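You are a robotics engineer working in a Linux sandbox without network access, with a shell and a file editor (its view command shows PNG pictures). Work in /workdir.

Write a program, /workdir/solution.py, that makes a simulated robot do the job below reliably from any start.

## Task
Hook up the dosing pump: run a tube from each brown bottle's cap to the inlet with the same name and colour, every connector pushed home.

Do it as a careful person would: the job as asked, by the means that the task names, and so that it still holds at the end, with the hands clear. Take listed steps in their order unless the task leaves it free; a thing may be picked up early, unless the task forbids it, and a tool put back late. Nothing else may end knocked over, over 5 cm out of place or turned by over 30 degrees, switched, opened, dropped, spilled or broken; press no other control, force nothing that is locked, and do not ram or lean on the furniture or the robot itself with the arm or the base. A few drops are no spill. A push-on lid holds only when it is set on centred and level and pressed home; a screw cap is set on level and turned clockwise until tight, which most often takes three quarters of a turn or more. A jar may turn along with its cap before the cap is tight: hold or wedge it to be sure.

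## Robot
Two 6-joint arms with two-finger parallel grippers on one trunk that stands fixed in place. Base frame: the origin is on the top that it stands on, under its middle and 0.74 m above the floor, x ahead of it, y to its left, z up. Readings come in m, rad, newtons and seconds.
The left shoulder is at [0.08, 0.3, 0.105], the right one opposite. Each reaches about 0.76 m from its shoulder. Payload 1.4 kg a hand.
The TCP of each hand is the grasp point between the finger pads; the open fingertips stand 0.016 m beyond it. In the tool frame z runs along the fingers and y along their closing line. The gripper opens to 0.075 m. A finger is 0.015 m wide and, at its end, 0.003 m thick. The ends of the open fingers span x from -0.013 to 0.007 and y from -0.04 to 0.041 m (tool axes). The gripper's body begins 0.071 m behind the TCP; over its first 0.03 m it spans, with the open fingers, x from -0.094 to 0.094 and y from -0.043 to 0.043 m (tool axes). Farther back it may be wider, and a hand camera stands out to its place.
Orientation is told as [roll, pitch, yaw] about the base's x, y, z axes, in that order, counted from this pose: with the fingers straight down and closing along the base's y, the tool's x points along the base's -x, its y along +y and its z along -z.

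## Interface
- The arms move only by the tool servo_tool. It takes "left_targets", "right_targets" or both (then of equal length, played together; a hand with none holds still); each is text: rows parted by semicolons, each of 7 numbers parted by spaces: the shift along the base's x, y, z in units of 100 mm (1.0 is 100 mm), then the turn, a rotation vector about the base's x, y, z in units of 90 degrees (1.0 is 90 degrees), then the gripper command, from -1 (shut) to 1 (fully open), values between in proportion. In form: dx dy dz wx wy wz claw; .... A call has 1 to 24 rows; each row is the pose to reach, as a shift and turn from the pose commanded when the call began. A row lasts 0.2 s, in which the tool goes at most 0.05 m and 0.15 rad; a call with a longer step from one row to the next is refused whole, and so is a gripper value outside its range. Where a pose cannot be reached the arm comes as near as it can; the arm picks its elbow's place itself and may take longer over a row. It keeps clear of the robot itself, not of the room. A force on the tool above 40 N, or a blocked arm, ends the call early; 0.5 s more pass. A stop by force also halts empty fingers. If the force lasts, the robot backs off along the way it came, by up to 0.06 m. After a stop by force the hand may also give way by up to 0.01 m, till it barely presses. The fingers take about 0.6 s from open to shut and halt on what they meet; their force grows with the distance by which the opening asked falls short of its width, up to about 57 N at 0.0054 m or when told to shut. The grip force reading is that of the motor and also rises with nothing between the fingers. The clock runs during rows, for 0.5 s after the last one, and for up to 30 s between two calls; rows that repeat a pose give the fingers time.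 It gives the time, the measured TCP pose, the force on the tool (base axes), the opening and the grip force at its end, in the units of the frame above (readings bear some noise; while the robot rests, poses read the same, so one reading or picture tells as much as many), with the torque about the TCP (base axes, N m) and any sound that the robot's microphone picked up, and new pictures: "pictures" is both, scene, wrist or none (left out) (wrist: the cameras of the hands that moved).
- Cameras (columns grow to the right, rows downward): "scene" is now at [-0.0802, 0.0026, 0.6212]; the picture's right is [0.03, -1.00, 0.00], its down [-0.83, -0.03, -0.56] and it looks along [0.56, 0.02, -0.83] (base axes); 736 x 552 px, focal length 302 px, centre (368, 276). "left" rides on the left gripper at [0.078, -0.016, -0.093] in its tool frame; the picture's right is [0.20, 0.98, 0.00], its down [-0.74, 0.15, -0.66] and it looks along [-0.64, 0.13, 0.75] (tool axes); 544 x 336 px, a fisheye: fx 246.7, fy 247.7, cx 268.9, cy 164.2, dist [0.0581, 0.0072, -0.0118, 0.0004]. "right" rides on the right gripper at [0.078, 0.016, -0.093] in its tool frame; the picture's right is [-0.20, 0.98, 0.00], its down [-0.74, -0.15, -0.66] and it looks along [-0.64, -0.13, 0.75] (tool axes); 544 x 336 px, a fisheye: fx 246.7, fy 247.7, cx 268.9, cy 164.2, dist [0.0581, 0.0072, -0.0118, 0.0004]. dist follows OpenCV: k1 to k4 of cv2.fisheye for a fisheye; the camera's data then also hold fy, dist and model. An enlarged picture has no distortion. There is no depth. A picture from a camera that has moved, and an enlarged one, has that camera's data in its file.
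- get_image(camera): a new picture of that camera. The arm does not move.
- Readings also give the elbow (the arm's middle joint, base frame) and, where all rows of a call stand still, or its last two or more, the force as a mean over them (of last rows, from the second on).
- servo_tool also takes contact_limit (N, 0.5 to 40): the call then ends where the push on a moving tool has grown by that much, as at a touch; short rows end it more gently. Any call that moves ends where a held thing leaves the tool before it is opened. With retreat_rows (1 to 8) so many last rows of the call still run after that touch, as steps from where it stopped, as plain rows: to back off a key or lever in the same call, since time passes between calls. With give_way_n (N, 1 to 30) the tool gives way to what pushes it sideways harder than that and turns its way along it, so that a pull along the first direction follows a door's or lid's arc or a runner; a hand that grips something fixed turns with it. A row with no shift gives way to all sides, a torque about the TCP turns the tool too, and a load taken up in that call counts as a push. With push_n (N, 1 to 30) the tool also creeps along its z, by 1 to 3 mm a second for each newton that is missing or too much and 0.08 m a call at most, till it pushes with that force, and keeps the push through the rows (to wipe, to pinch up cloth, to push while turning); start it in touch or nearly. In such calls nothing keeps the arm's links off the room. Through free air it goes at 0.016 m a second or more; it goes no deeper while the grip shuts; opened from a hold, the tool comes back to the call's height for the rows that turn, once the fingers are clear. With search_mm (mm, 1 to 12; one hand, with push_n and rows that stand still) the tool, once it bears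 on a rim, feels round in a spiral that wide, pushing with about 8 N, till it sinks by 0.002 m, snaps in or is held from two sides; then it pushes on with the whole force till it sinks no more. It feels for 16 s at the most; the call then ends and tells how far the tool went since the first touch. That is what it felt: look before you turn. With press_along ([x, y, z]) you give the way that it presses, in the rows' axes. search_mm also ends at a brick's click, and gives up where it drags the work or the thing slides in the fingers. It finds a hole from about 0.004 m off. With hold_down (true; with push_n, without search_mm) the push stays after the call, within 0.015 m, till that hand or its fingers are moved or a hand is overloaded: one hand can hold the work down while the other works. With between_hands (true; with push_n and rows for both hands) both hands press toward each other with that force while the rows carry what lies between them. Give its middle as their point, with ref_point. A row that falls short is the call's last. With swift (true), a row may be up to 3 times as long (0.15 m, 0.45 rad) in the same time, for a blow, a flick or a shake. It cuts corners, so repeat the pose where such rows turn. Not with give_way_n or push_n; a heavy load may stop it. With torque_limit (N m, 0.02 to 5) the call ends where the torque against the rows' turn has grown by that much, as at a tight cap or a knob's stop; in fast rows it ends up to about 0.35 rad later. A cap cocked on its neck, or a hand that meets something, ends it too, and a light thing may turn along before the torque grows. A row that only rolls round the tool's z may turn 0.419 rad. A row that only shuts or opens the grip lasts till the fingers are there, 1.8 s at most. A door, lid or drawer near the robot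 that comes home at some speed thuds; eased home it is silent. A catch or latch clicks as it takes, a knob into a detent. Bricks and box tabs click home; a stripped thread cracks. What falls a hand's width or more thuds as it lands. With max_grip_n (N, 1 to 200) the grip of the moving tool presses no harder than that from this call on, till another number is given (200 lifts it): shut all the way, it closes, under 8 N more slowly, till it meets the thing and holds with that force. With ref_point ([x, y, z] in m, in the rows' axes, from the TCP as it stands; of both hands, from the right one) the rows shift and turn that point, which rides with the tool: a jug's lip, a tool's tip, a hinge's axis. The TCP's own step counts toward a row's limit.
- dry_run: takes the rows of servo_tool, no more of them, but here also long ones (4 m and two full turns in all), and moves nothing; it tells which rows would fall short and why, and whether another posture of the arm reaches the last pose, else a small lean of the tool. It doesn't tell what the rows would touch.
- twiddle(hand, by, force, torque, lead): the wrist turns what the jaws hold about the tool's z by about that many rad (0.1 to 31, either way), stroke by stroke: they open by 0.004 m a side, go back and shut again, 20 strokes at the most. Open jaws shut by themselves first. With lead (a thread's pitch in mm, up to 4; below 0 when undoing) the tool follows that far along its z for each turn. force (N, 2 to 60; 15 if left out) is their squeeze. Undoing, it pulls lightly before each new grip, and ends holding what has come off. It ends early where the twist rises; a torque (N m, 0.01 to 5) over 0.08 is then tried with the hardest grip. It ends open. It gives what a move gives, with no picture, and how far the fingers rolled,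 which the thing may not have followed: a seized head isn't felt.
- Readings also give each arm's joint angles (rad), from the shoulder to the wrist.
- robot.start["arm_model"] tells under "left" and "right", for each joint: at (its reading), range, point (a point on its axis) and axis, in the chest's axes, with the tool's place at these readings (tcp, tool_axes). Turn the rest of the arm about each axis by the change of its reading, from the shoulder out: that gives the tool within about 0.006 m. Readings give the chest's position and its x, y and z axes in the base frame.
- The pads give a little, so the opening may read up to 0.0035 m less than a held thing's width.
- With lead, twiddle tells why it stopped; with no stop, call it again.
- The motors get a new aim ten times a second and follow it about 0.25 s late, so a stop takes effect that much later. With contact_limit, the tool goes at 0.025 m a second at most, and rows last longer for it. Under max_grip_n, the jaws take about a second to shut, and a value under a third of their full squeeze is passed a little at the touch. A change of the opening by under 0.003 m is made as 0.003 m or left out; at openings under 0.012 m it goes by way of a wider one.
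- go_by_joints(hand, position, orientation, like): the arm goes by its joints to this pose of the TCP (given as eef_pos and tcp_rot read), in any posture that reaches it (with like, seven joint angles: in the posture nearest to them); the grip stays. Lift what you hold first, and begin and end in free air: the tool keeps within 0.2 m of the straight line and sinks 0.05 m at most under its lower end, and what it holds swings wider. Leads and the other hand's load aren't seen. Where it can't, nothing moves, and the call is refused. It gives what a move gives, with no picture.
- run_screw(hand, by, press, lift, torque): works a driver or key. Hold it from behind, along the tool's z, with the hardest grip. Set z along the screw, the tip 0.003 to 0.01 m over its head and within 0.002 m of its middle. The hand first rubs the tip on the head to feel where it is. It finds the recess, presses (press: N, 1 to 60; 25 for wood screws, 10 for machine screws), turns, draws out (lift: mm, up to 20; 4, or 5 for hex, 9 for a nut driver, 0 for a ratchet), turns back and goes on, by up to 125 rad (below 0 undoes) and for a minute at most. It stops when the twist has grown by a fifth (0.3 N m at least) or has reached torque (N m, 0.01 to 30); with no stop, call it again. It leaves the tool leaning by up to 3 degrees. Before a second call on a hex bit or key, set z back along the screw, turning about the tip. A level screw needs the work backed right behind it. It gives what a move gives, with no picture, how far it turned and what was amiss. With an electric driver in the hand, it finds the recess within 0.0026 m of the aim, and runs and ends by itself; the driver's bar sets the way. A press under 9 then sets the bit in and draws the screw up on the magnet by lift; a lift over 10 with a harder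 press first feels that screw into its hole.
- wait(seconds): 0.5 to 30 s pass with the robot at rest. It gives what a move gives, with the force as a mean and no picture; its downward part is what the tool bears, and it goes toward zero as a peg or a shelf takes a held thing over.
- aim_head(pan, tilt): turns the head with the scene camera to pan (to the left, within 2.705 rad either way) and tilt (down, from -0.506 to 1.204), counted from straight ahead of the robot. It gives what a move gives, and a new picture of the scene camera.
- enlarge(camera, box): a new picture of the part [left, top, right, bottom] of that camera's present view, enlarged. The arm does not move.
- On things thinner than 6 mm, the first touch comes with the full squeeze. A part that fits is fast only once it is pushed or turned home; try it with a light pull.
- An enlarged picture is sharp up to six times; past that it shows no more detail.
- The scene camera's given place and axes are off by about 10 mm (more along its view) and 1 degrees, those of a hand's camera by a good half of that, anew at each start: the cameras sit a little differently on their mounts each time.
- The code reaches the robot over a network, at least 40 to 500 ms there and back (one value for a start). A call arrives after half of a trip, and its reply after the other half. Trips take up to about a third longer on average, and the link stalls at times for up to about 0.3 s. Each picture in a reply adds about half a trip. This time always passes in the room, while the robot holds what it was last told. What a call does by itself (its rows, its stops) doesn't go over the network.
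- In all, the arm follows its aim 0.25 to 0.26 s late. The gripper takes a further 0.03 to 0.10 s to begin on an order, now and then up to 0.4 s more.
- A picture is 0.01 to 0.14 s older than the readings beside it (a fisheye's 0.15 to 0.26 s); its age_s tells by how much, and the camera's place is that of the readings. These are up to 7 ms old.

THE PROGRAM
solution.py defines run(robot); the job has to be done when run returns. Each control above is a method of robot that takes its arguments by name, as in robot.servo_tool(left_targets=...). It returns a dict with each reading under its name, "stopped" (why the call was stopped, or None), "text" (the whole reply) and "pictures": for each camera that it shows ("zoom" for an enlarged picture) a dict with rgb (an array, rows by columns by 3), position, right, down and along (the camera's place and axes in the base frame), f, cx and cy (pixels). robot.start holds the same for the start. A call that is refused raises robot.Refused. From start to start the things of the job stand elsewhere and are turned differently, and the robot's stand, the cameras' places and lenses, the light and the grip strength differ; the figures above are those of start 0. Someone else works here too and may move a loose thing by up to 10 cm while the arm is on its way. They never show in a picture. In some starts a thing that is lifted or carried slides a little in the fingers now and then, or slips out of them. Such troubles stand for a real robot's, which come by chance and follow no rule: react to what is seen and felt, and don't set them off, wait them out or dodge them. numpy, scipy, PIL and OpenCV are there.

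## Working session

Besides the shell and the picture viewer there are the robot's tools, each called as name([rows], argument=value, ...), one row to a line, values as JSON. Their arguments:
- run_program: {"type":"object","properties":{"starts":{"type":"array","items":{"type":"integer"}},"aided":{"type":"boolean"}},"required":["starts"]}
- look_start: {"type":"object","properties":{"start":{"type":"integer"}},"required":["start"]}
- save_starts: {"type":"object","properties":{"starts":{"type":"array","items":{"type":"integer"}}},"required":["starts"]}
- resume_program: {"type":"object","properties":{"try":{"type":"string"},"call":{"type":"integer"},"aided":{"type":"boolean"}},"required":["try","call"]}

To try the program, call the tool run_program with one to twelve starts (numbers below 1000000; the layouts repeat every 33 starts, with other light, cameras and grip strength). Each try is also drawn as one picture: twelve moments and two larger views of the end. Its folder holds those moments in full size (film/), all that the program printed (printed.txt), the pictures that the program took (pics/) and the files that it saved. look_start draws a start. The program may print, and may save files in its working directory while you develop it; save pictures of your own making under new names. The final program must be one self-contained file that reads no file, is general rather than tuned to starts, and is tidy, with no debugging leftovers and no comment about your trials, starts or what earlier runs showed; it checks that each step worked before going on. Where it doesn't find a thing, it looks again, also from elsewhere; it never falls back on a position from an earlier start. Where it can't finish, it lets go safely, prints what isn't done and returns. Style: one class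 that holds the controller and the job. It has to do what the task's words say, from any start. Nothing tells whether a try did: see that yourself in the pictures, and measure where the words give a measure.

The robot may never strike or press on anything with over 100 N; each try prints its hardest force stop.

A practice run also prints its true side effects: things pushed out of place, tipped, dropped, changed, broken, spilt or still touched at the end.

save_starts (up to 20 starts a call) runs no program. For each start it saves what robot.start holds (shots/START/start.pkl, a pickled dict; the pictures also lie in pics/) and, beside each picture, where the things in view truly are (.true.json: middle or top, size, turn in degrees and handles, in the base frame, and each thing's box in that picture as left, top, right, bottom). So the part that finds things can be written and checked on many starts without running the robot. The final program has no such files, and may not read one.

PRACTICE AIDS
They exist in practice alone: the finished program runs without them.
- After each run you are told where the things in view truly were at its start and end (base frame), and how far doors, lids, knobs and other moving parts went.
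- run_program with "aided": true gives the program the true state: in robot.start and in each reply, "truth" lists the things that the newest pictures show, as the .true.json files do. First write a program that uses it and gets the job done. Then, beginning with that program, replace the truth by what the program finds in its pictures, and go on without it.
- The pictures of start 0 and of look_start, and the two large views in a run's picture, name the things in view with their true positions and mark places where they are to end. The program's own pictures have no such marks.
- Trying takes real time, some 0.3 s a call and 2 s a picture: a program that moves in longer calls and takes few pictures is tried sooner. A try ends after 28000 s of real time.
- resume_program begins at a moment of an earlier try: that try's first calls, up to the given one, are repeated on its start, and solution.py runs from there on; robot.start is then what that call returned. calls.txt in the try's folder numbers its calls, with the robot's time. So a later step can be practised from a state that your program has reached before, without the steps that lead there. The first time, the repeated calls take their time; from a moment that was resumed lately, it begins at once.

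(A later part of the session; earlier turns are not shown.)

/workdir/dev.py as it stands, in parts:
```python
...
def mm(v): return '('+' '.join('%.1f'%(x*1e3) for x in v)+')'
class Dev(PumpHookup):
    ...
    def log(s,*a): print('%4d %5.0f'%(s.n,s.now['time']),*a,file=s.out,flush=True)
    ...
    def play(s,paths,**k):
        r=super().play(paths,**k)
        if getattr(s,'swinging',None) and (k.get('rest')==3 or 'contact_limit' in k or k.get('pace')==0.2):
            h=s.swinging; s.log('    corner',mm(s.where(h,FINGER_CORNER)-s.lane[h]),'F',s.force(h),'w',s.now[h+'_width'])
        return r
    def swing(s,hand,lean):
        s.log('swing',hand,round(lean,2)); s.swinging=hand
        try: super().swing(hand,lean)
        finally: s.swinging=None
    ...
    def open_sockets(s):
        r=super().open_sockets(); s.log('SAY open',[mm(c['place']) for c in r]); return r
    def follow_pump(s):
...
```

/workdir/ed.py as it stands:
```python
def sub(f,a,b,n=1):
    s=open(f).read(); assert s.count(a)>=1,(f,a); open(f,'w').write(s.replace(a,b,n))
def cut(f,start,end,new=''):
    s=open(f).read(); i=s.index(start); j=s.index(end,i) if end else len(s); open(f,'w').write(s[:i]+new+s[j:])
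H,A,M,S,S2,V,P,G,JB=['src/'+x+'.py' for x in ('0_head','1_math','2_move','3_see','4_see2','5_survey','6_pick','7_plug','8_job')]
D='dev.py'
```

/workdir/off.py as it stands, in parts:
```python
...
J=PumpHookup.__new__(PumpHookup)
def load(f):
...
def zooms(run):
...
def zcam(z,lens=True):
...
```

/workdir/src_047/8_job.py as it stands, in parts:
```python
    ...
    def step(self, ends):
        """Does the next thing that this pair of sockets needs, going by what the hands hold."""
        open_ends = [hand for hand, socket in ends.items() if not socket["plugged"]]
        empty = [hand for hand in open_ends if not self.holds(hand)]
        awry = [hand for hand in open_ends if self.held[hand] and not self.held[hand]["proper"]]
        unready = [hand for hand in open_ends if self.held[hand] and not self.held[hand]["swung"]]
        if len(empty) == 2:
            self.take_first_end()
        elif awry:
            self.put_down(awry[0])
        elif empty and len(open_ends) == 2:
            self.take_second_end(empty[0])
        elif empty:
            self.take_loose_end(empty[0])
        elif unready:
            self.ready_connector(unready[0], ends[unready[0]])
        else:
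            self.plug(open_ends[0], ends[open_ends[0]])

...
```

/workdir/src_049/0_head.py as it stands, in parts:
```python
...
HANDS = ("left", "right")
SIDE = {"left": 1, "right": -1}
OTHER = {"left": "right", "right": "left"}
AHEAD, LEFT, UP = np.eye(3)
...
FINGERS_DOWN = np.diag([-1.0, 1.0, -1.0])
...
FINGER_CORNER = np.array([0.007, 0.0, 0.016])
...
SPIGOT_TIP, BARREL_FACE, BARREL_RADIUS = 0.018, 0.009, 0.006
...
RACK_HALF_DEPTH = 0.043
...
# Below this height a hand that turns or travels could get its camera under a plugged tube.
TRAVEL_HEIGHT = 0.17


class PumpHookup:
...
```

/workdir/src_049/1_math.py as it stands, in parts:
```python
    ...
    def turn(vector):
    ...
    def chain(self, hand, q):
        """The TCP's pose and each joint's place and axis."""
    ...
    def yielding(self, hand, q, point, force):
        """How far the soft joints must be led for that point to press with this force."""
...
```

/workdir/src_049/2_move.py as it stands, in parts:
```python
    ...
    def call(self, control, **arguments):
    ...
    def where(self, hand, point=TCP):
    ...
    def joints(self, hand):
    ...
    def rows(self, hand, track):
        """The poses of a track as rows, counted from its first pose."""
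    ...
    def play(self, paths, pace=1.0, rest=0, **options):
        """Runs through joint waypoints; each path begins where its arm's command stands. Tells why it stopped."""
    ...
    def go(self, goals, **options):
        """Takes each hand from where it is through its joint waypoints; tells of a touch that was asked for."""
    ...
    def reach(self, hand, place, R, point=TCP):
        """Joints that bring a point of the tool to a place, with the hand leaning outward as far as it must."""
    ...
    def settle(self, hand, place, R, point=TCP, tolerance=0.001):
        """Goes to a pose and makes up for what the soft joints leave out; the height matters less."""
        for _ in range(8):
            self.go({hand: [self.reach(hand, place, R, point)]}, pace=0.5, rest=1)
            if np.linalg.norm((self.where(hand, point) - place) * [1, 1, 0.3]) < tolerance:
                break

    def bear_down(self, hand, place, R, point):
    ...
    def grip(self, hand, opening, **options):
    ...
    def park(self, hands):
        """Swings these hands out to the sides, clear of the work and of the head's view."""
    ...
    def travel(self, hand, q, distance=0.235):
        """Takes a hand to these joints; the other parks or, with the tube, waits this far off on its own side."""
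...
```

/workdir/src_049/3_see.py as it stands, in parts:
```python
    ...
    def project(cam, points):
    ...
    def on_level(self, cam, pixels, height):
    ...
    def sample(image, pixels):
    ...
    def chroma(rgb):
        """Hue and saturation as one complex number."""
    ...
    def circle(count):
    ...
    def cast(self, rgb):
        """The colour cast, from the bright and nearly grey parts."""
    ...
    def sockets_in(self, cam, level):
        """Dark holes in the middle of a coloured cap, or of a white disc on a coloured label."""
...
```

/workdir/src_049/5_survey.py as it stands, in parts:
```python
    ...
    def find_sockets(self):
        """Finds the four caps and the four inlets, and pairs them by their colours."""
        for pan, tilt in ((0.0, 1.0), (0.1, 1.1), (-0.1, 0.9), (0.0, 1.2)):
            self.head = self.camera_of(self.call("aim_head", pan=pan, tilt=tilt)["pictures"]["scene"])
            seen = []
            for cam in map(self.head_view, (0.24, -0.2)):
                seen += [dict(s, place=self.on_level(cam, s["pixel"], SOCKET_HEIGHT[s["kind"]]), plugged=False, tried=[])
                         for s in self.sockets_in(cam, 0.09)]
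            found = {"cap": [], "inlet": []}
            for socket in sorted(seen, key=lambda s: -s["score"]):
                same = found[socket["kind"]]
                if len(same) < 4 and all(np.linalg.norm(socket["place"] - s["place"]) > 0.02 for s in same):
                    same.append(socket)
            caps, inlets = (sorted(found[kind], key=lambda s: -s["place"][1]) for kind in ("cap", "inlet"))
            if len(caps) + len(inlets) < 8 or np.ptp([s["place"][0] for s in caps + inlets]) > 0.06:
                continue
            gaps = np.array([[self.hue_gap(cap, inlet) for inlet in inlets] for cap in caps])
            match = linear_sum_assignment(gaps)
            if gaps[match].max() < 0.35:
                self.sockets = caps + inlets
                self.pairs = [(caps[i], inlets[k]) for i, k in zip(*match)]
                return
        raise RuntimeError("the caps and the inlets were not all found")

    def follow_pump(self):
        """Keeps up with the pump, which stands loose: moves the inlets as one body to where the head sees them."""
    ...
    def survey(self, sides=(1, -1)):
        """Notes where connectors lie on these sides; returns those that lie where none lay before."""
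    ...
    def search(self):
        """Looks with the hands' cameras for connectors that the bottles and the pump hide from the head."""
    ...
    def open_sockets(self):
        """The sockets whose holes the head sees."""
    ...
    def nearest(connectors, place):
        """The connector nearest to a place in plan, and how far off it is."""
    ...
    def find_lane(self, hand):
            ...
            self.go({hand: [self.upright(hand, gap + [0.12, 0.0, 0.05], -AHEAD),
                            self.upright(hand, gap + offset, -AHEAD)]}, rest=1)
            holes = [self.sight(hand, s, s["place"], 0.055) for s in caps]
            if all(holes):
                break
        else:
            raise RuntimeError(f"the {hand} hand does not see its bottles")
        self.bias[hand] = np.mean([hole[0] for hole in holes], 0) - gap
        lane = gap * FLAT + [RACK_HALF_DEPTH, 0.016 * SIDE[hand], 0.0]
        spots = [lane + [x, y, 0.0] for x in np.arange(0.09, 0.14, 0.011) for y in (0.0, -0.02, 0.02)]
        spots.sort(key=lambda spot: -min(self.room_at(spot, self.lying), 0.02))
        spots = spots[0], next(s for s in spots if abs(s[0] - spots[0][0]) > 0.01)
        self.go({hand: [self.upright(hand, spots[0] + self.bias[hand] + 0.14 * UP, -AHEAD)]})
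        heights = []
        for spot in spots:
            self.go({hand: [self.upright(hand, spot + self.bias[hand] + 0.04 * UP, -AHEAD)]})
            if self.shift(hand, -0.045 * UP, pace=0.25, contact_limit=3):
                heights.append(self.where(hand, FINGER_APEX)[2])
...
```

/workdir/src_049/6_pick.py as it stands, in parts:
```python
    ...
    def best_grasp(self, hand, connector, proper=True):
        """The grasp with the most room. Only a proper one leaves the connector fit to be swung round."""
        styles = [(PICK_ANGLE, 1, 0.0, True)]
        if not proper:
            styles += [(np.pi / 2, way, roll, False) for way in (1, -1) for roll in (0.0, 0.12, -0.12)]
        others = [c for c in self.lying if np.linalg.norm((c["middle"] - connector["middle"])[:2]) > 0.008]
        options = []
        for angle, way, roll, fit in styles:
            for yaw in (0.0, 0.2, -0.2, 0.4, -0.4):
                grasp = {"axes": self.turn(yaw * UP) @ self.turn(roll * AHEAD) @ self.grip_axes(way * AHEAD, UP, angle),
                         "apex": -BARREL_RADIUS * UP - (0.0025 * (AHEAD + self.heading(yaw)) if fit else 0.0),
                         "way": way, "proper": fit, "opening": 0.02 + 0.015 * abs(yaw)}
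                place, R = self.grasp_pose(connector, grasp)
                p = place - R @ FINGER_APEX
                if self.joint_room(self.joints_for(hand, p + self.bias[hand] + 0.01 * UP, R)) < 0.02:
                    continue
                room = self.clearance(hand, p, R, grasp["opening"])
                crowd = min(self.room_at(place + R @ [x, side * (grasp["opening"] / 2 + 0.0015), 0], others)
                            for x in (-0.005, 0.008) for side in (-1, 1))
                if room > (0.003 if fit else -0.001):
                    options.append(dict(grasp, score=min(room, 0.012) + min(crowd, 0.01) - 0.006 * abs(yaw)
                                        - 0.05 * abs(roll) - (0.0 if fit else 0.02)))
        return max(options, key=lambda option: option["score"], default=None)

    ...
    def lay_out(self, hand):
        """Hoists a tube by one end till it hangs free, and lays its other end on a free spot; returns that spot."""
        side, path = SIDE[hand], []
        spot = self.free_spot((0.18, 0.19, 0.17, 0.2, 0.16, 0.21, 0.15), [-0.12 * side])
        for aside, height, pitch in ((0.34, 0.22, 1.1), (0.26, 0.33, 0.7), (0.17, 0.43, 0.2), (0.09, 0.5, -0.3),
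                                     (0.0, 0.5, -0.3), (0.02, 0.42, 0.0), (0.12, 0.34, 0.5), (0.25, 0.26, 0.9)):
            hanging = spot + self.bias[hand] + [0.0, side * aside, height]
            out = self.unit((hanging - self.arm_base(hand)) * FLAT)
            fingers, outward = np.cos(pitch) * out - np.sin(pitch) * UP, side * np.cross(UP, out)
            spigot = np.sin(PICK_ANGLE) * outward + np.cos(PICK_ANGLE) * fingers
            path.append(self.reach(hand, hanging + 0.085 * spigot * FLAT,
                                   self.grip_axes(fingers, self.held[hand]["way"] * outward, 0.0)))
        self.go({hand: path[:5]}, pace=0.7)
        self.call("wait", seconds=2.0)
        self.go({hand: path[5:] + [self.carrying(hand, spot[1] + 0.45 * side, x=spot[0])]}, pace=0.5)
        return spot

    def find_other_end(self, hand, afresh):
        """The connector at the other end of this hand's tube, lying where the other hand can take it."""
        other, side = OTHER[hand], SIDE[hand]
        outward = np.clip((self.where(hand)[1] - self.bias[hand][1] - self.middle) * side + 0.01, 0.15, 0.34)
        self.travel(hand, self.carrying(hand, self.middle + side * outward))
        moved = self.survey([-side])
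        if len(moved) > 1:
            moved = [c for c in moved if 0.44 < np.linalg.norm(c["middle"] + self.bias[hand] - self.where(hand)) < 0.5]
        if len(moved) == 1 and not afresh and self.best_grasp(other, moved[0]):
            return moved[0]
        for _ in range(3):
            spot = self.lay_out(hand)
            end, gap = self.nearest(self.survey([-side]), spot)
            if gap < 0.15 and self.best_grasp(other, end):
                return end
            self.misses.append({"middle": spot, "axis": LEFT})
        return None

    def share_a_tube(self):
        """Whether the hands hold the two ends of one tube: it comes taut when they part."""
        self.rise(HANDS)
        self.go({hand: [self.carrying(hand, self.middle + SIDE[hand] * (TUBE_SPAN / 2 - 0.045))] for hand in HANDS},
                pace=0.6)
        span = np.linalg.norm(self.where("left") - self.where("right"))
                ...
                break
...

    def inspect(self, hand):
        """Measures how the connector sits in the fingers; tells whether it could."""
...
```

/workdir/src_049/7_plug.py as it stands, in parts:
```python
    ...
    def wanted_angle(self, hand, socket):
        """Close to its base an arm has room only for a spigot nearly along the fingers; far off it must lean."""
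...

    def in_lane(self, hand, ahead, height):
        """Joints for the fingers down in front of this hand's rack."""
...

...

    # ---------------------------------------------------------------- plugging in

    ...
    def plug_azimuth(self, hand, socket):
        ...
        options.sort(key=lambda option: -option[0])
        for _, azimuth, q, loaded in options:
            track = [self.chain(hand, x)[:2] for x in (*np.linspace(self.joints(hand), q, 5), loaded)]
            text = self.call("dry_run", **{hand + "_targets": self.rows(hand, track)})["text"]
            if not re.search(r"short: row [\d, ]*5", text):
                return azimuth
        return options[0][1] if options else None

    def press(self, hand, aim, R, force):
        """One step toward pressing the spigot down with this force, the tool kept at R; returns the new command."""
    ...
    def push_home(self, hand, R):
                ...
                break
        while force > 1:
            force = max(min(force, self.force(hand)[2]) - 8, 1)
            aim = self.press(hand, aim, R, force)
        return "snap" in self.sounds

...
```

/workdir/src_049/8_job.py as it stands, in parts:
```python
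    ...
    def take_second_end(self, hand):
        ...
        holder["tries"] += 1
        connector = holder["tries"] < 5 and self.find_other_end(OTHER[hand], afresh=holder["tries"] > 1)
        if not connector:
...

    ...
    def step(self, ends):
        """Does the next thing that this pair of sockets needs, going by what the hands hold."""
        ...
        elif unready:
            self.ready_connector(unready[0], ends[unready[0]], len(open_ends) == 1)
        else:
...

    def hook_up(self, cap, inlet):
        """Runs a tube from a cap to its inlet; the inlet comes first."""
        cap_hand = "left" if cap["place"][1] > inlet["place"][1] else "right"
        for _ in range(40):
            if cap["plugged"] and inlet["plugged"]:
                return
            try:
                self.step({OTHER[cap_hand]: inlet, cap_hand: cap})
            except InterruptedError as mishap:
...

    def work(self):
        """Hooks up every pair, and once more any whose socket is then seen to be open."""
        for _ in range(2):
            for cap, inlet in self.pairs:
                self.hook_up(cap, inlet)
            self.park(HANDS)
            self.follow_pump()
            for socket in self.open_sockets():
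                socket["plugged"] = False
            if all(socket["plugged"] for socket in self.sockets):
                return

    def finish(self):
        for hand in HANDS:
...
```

```bash
cd /workdir && grep -h -B3 "TXT left : row" runs/049_start{0,7,12,3}/log.txt | grep -e TXT | cut -c12-150 | sort | uniq -c | sort -rn | head -5
python3 - <<'E'
from ed import *
cut(G,'    def in_lane(','    # ---------------------------------------------------------------- plugging in','''    def in_lane(self, hand, ahead, height, lean=0.0, force=0.0):
        """Joints for the fingers before the outer end of this hand's rack, leaning and pushing toward it."""
        outer_cap = self.sockets[0 if hand == "left" else 3]
        aside = self.turn(-0.3 * SIDE[hand] * outer_cap["plugged"] * UP)
        R = aside @ self.turn(lean * LEFT) @ FINGERS_DOWN
        q = self.reach(hand, self.lane[hand] + [ahead, 0.0, height], R, FINGER_CORNER)
        return q + self.yielding(hand, q, FINGER_CORNER, -force * aside @ AHEAD)

    def lean_for(self, hand, angle):
        """How far the fingers must lean on the rack for its wall to leave the spigot at this angle."""
        held = self.held[hand]
        middle = held["middle"][0] - 0.0075 * (held["angle"] - angle)
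        return (FINGER_CORNER[0] - middle - SPIGOT_TIP * np.sin(angle)) / 0.015

    def swing(self, hand, lean):
        """Draws the spigot against the rack in a loose grip, so that the connector turns in the fingers."""
        lead, height = self.held[hand]["tip"][0] - FINGER_CORNER[0], SWING_HEIGHT
        self.go({hand: [self.in_lane(hand, 0.045, 0.035)]}, pace=0.7)
        for ahead in (0.016, 0.01, 0.006):
            self.go({hand: [self.in_lane(hand, lead + ahead, height)]}, pace=0.4, rest=1)
        self.grip(hand, 0.0, max_grip_n=1)
        # A spigot that stands steeply on the wall cannot slide, so the hand rises round its tip as it pushes.
        path = [self.joints(hand)] + [self.in_lane(hand, part * lead - 0.003, height + up, 0.0, SWING_FORCE)
                                      for part, up in ((1.0, 0.0), (0.6, 0.008), (0.0, 0.013))]
        self.play({hand: path}, pace=0.2, rest=3)
        aim, height = path[-1], height + 0.013
        steps = [(4, a) for a in np.linspace(0, lean, 1 + int(np.ceil(abs(lean) / 0.16)))]
        for force, angle in steps + [(2, lean)]:
            height += 0.7 * (self.lane[hand][2] + 0.02 - self.where(hand, FINGER_CORNER)[2])
            q = self.in_lane(hand, -0.004, height, angle, force)
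            regrip = {"max_grip_n": 200} if force < 3 else {}
            aim = self.joints(hand) if self.play({hand: [aim, q]}, pace=0.5, rest=3, **regrip) else q
        self.play({hand: [aim, self.in_lane(hand, 0.04, 0.04)]}, pace=0.7)

    def ready_connector(self, hand, socket):
        """Swings the held connector to the angle that its socket needs, or finds it in need of a better grip."""
        held, wanted, lean = self.held[hand], self.wanted_angle(hand, socket), -0.25
        self.travel(hand, self.in_lane(hand, 0.09, TRAVEL_HEIGHT))
        try:
            for attempt in range(4):
                for ahead, height in ((0.08, 0.07), (0.1, 0.09)):
                    self.go({hand: [self.in_lane(hand, ahead, height)]}, pace=0.7, rest=1)
                    sits = self.inspect(hand) and held["middle"][0] > -0.0085 and held["middle"][2] < 0.0175
                    if sits:
                        break
                held["swung"] = held["proper"] = sits and held["angle"] < wanted + np.radians(5)
                if held["swung"] or not sits or attempt == 3:
                    return
                lean = min(max(self.lean_for(hand, wanted), lean + 0.1), 0.6)
                self.swing(hand, lean)
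        except InterruptedError:
            self.go({hand: [self.in_lane(hand, 0.04, 0.04), self.in_lane(hand, 0.08, 0.07)]}, pace=0.5, max_grip_n=200)
            raise

''')
sub(G,'''        for _, azimuth, q, loaded in options:
            track = [self.chain(hand, x)[:2] for x in (*np.linspace(self.joints(hand), q, 5), loaded)]
            text = self.call("dry_run", **{hand + "_targets": self.rows(hand, track)})["text"]
            if not re.search(r"short: row [\\d, ]*5", text):
                return azimuth
        return options[0][1] if options else None
''','''        reached = []
        for _, azimuth, q, loaded in options:
            track = [self.chain(hand, x)[:2] for x in (*np.linspace(self.joints(hand), q, 5), loaded)]
            text = self.call("dry_run", **{hand + "_targets": self.rows(hand, track)})["text"]
            if not re.search(r"short: row [\\d, ]*4", text):
                if "body" not in text:
                    return azimuth
                reached.append(azimuth)
        return next(iter(reached + [option[1] for option in options]), None)
''')
sub(G,'''        while force > 1:
            force = max(min(force, self.force(hand)[2]) - 8, 1)
            aim = self.press(hand, aim, R, force)
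''','''        for _ in range(7):
            if self.force(hand)[2] > 3.5:
                aim = self.press(hand, aim, R, max(self.force(hand)[2] - 8, 1))
''')
sub(H,'TRAVEL_HEIGHT = 0.17\n','TRAVEL_HEIGHT = 0.17\nSWING_HEIGHT, SWING_FORCE, PICK_OFFSET = 0.013, 2.5, 0.003\n')
sub(P,'(0.0025 * (AHEAD','(PICK_OFFSET * (AHEAD')
sub(V,'[RACK_HALF_DEPTH, 0.016 * SIDE[hand], 0.0]','[RACK_HALF_DEPTH, 0.072 * SIDE[hand], 0.0]')
sub(V,'for y in (0.0, -0.02, 0.02)]','for y in SIDE[hand] * np.array([0.0, -0.02, -0.04])]')
sub(M,'''            if np.linalg.norm((self.where(hand, point) - place) * [1, 1, 0.3]) < tolerance:
                break
''','''            if np.linalg.norm(self.force(hand)) > 8:
                raise InterruptedError(f"something is in the {hand} hand's way")
            if np.linalg.norm((self.where(hand, point) - place) * [1, 1, 0.3]) < tolerance:
                break
''')
sub(JB,'self.ready_connector(unready[0], ends[unready[0]], len(open_ends) == 1)','self.ready_connector(unready[0], ends[unready[0]])')
E
grep -n "short" runs/049_start11/log.txt | head -3 | cut -c1-260; grep -h "would fall" runs/04*/log.txt | cut -c19-110 | sort | uniq -c | sort -rn | head -12
```

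```text
      1    TXT left : row 5 (row 5: the arm would meet the robot's body; short by 0.005 m and 0.0 rad)
      1    TXT left : row 2 (row 2: the arm would meet the robot's body; short by 0.014 m and 0.035 rad)
      1    TXT left : row 2 (row 2: the arm would meet the robot's body; short by 0.008 m and 0.017 rad)
      1    TXT left : row 1 (row 1: the arm would meet the robot's body; short by 0.004 m and 0.017 rad)
64: 146   266    TXT left hand would fall short: row 5 (row 5: the arm would meet the robot's body; short by 0.006 m and 0.017 rad; no clear posture reaches the last pose 
266: 517   911    TXT right hand would fall short: row 5 (row 5: the arm would meet the robot's body; short by 0.035 m and 0.14 rad; no clear posture reaches the last pose 
278: 542   943    TXT right : row 1 (row 1: the arm would meet the robot's body; short by 0.003 m and 0.0 rad)
     13 right hand would fall short: row 3, 4, 5 (row 3: the arm would meet the other arm; short by 
      4 right hand would fall short: row 5 (row 5: the arm would meet the robot's body; short by 0.0
      1 left hand would fall short: row 5 (row 5: the arm would meet the robot's body; short by 0.02
      1 left hand would fall short: row 5 (row 5: the arm would meet the robot's body; short by 0.00
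```

```bash
cd /workdir && grep -c "other arm" runs/04[6-9]*/log.txt | grep -v ":0"; python3 - <<'E'
from ed import *
sub(G,'''            text = self.call("dry_run", **{hand + "_targets": self.rows(hand, track)})["text"]
            if not re.search(r"short: row [\\d, ]*4", text):
''','''            track.append((track[4][0] - [0.018, 0.0, 0.02], track[4][1]))
            text = self.call("dry_run", **{hand + "_targets": self.rows(hand, track)})["text"]
            if not re.search(r"short: row [\\d, ]*5", text):
''')
cut(P,'    def find_other_end(','    def share_a_tube','''    def find_other_end(self, hand):
        """Lays the other end of this hand's tube where the other hand can take it, and returns its connector."""
        for _ in range(3):
            spot = self.lay_out(hand)
            end, gap = self.nearest(self.survey([-SIDE[hand]]), spot)
            if gap < 0.15 and self.best_grasp(OTHER[hand], end):
                return end
            self.misses.append({"middle": spot, "axis": LEFT})
        return None

''')
sub(P,'''        """Hoists a tube by one end till it hangs free, and lays its other end on a free spot; returns that spot."""''',
'''        """Hoists a tube till it hangs free of any that cross it, and lays its end on a free spot; returns that spot."""''')
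sub(P,'hanging = spot + self.bias[hand] + [0.0, side * aside, height]','hanging = spot + self.bias[hand] + [-0.015, side * aside, height]')
sub(P,'''        self.go({hand: path[:5]}, pace=0.7)
''','''        self.travel(hand, path[0])
        self.go({hand: path[1:5]}, pace=0.6)
''')
sub(JB,'self.find_other_end(OTHER[hand], afresh=holder["tries"] > 1)','self.find_other_end(OTHER[hand])')
sub(JB,'''        cap_hand = "left" if cap["place"][1] > inlet["place"][1] else "right"
''','''        cap_hand = "left" if cap["place"][1] > inlet["place"][1] else "right"
        ends = {cap_hand: inlet} if cap["plugged"] else {OTHER[cap_hand]: inlet, cap_hand: cap}
''')
sub(JB,'self.step({OTHER[cap_hand]: inlet, cap_hand: cap})','self.step(ends)')
cut(JB,'    def work(self):','    def finish','''    def work(self):
        """Hooks up one pair after the other, and each time looks whether what was plugged in is still in."""
        for _ in range(8):
            undone = [pair for pair in self.pairs if not all(socket["plugged"] for socket in pair)]
            if not undone:
                return
            self.hook_up(*undone[0])
            self.park(HANDS)
            self.follow_pump()
            for socket in self.open_sockets():
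                socket["plugged"] = False

''')
E
cat > t2.py <<'E'
# hole candidates near sockets in survey pictures, by truth plugged or not
from off import *
import sys,re
rows=[]
for d in sorted(glob.glob('runs/049_start*')):
    st=pickle.load(open(sorted(glob.glob(d+'/state_*.pkl'),key=lambda f:int(re.findall(r'\d+',f)[-1]))[0],'rb')); S=st['sockets']
    Z=[z for z in zooms(d[5:]) if z['h']=='scene' and z['caller'] in (['survey'],['open_sockets']) and z['truth']]
    for z in Z[::3]:
        cam=zcam(z); C=[np.array(t['centre']) for t in z['truth'] if t['name']=='tube connector']
        rgb=cam['rgb']/J.cast(cam['rgb']); F=J.sockets_in(cam,0.09)
        for i,s in enumerate(S):
            px=J.project(cam,s['place'])
            if (px<30).any() or (px>np.array(rgb.shape[1::-1])-30).any(): continue
            pl=any(np.linalg.norm((c-s['place'])[:2])<0.024 and abs(c[2]-s['place'][2]-0.009)<0.008 for c in C)
            f=[x for x in F if np.linalg.norm(J.on_level(cam,x['pixel'],s['place'][2])-s['place'])<0.018]
            if f:
                p=J.on_level(cam,f[0]['pixel'],s['place'][2])
                c=J.sample(rgb,J.project(cam,p+0.001*J.circle(8))).mean(0); ch=J.chroma(c[None])[0]
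                rows.append((d[-7:],z['n'],i,pl,1,np.degrees((np.angle(ch)-f[0]['hue']+np.pi)%(2*np.pi)-np.pi),abs(ch),(c[2]-c[:2].max())/(c[2]+20),f[0]['score'],np.degrees(f[0]['hue']),np.linalg.norm(p-s['place'])))
            else: rows.append((d[-7:],z['n'],i,pl,0,0,0,0,0,0,0))
pickle.dump(rows,open('t2.pkl','wb'))
for i in range(8):
    for pl in (False,True):
        R=[r for r in rows if r[2]==i and r[3]==pl]; A=np.array([r[5:] for r in R if r[4]])
        print(i,'plugged' if pl else 'open   ',len(R),'found',len(A),*([] if not len(A) else ['dhue',A[:,0].min().round(),A[:,0].max().round(),'chroma',A[:,1].min().round(2),A[:,1].max().round(2),'blue',A[:,2].min().round(2),A[:,2].max().round(2),'score',A[:,3].min().round(2),A[:,3].max().round(2),'d',A[:,5].max().round(3)]))
E
python3 t2.py
```

```text
runs/047_start0/log.txt:1
runs/047_start5/log.txt:1
0 open    43 found 42 dhue -180.0 179.0 chroma 0.02 0.13 blue -0.14 -0.02 score 0.78 0.85 d 0.001
0 plugged 4 found 0
1 open    30 found 29 dhue -178.0 173.0 chroma 0.01 0.07 blue -0.07 -0.01 score 0.74 0.81 d 0.001
1 plugged 17 found 0
2 open    20 found 19 dhue -177.0 174.0 chroma 0.01 0.44 blue -0.2 0.24 score 0.15 0.88 d 0.013
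2 plugged 27 found 3 dhue -123.0 -101.0 chroma 0.4 0.47 blue 0.12 0.3 score 0.15 0.16 d 0.005
3 open    35 found 35 dhue -179.0 153.0 chroma 0.0 0.08 blue -0.08 0.02 score 0.75 0.82 d 0.014
3 plugged 12 found 1 dhue 68.0 68.0 chroma 0.51 0.51 blue 0.09 0.09 score 0.06 0.06 d 0.006
4 open    42 found 42 dhue -174.0 175.0 chroma 0.0 0.14 blue -0.16 0.08 score 0.74 0.84 d 0.001
4 plugged 5 found 0
5 open    35 found 35 dhue -119.0 153.0 chroma 0.0 0.13 blue -0.15 0.08 score 0.73 0.83 d 0.001
5 plugged 12 found 0
6 open    55 found 53 dhue -47.0 162.0 chroma 0.0 0.16 blue -0.18 0.08 score 0.75 0.83 d 0.001
6 plugged 39 found 0
7 open    17 found 15 dhue -167.0 13.0 chroma 0.01 0.2 blue -0.24 0.08 score 0.77 0.84 d 0.0
7 plugged 30 found 0
```

```bash
cd /workdir && python3 - <<'E'
from ed import *
sub(V,'for s in self.sockets_in(cam, 0.09)]\n        return [s for s in self.sockets if any(np.linalg.norm(hole - s["place"]) < 0.008 for hole in holes)]',
 'for s in self.sockets_in(cam, 0.09) if s["score"] > 0.5]\n        return [s for s in self.sockets if self.nearest([{"middle": hole} for hole in holes], s["place"])[1] < 0.02]')
sub(V,'return [s for s in self.sockets if self.nearest([{"middle": hole} for hole in holes], s["place"])[1] < 0.02]','return [s for s in self.sockets if any(np.linalg.norm(hole - s["place"]) < 0.02 for hole in holes)]')
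sub(D,"""        s.log('swing',hand,round(lean,2)); s.swinging=hand
""","""        global SWING_HEIGHT,SWING_FORCE
        rs=np.random.RandomState(s.n+int(s.row*1e6)); SWING_HEIGHT=rs.choice([0.012,0.015]); SWING_FORCE=rs.choice([1.5,2.5,3.5])
        s.log('swing',hand,'%.2f/h%.0f/F%.1f'%(lean,SWING_HEIGHT*1e3,SWING_FORCE)); s.swinging=hand
""")
sub(D,"""if getattr(s,'swinging',None) and (k.get('rest')==3 or 'contact_limit' in k or k.get('pace')==0.2):""","""if getattr(s,'swinging',None) and k.get('rest')==3:""")
sub(D,"""r=super().open_sockets(); s.log('SAY open',[mm(c['place']) for c in r]); return r""","""r=super().open_sockets(); w=[mm(c['place']) for c in r if c['plugged']]; s.log('SAY open' if w else 'open',w,len(r)); return r""")
E
grep -n "survey(" src/*; python3 mk.py
```

```text
src/5_survey.py:65:    def survey(self, sides=(1, -1)):
src/6_pick.py:143:            end, gap = self.nearest(self.survey([-SIDE[hand]]), spot)
src/8_job.py:16:        self.survey()
src/8_job.py:94:        self.survey()
built 1437
```

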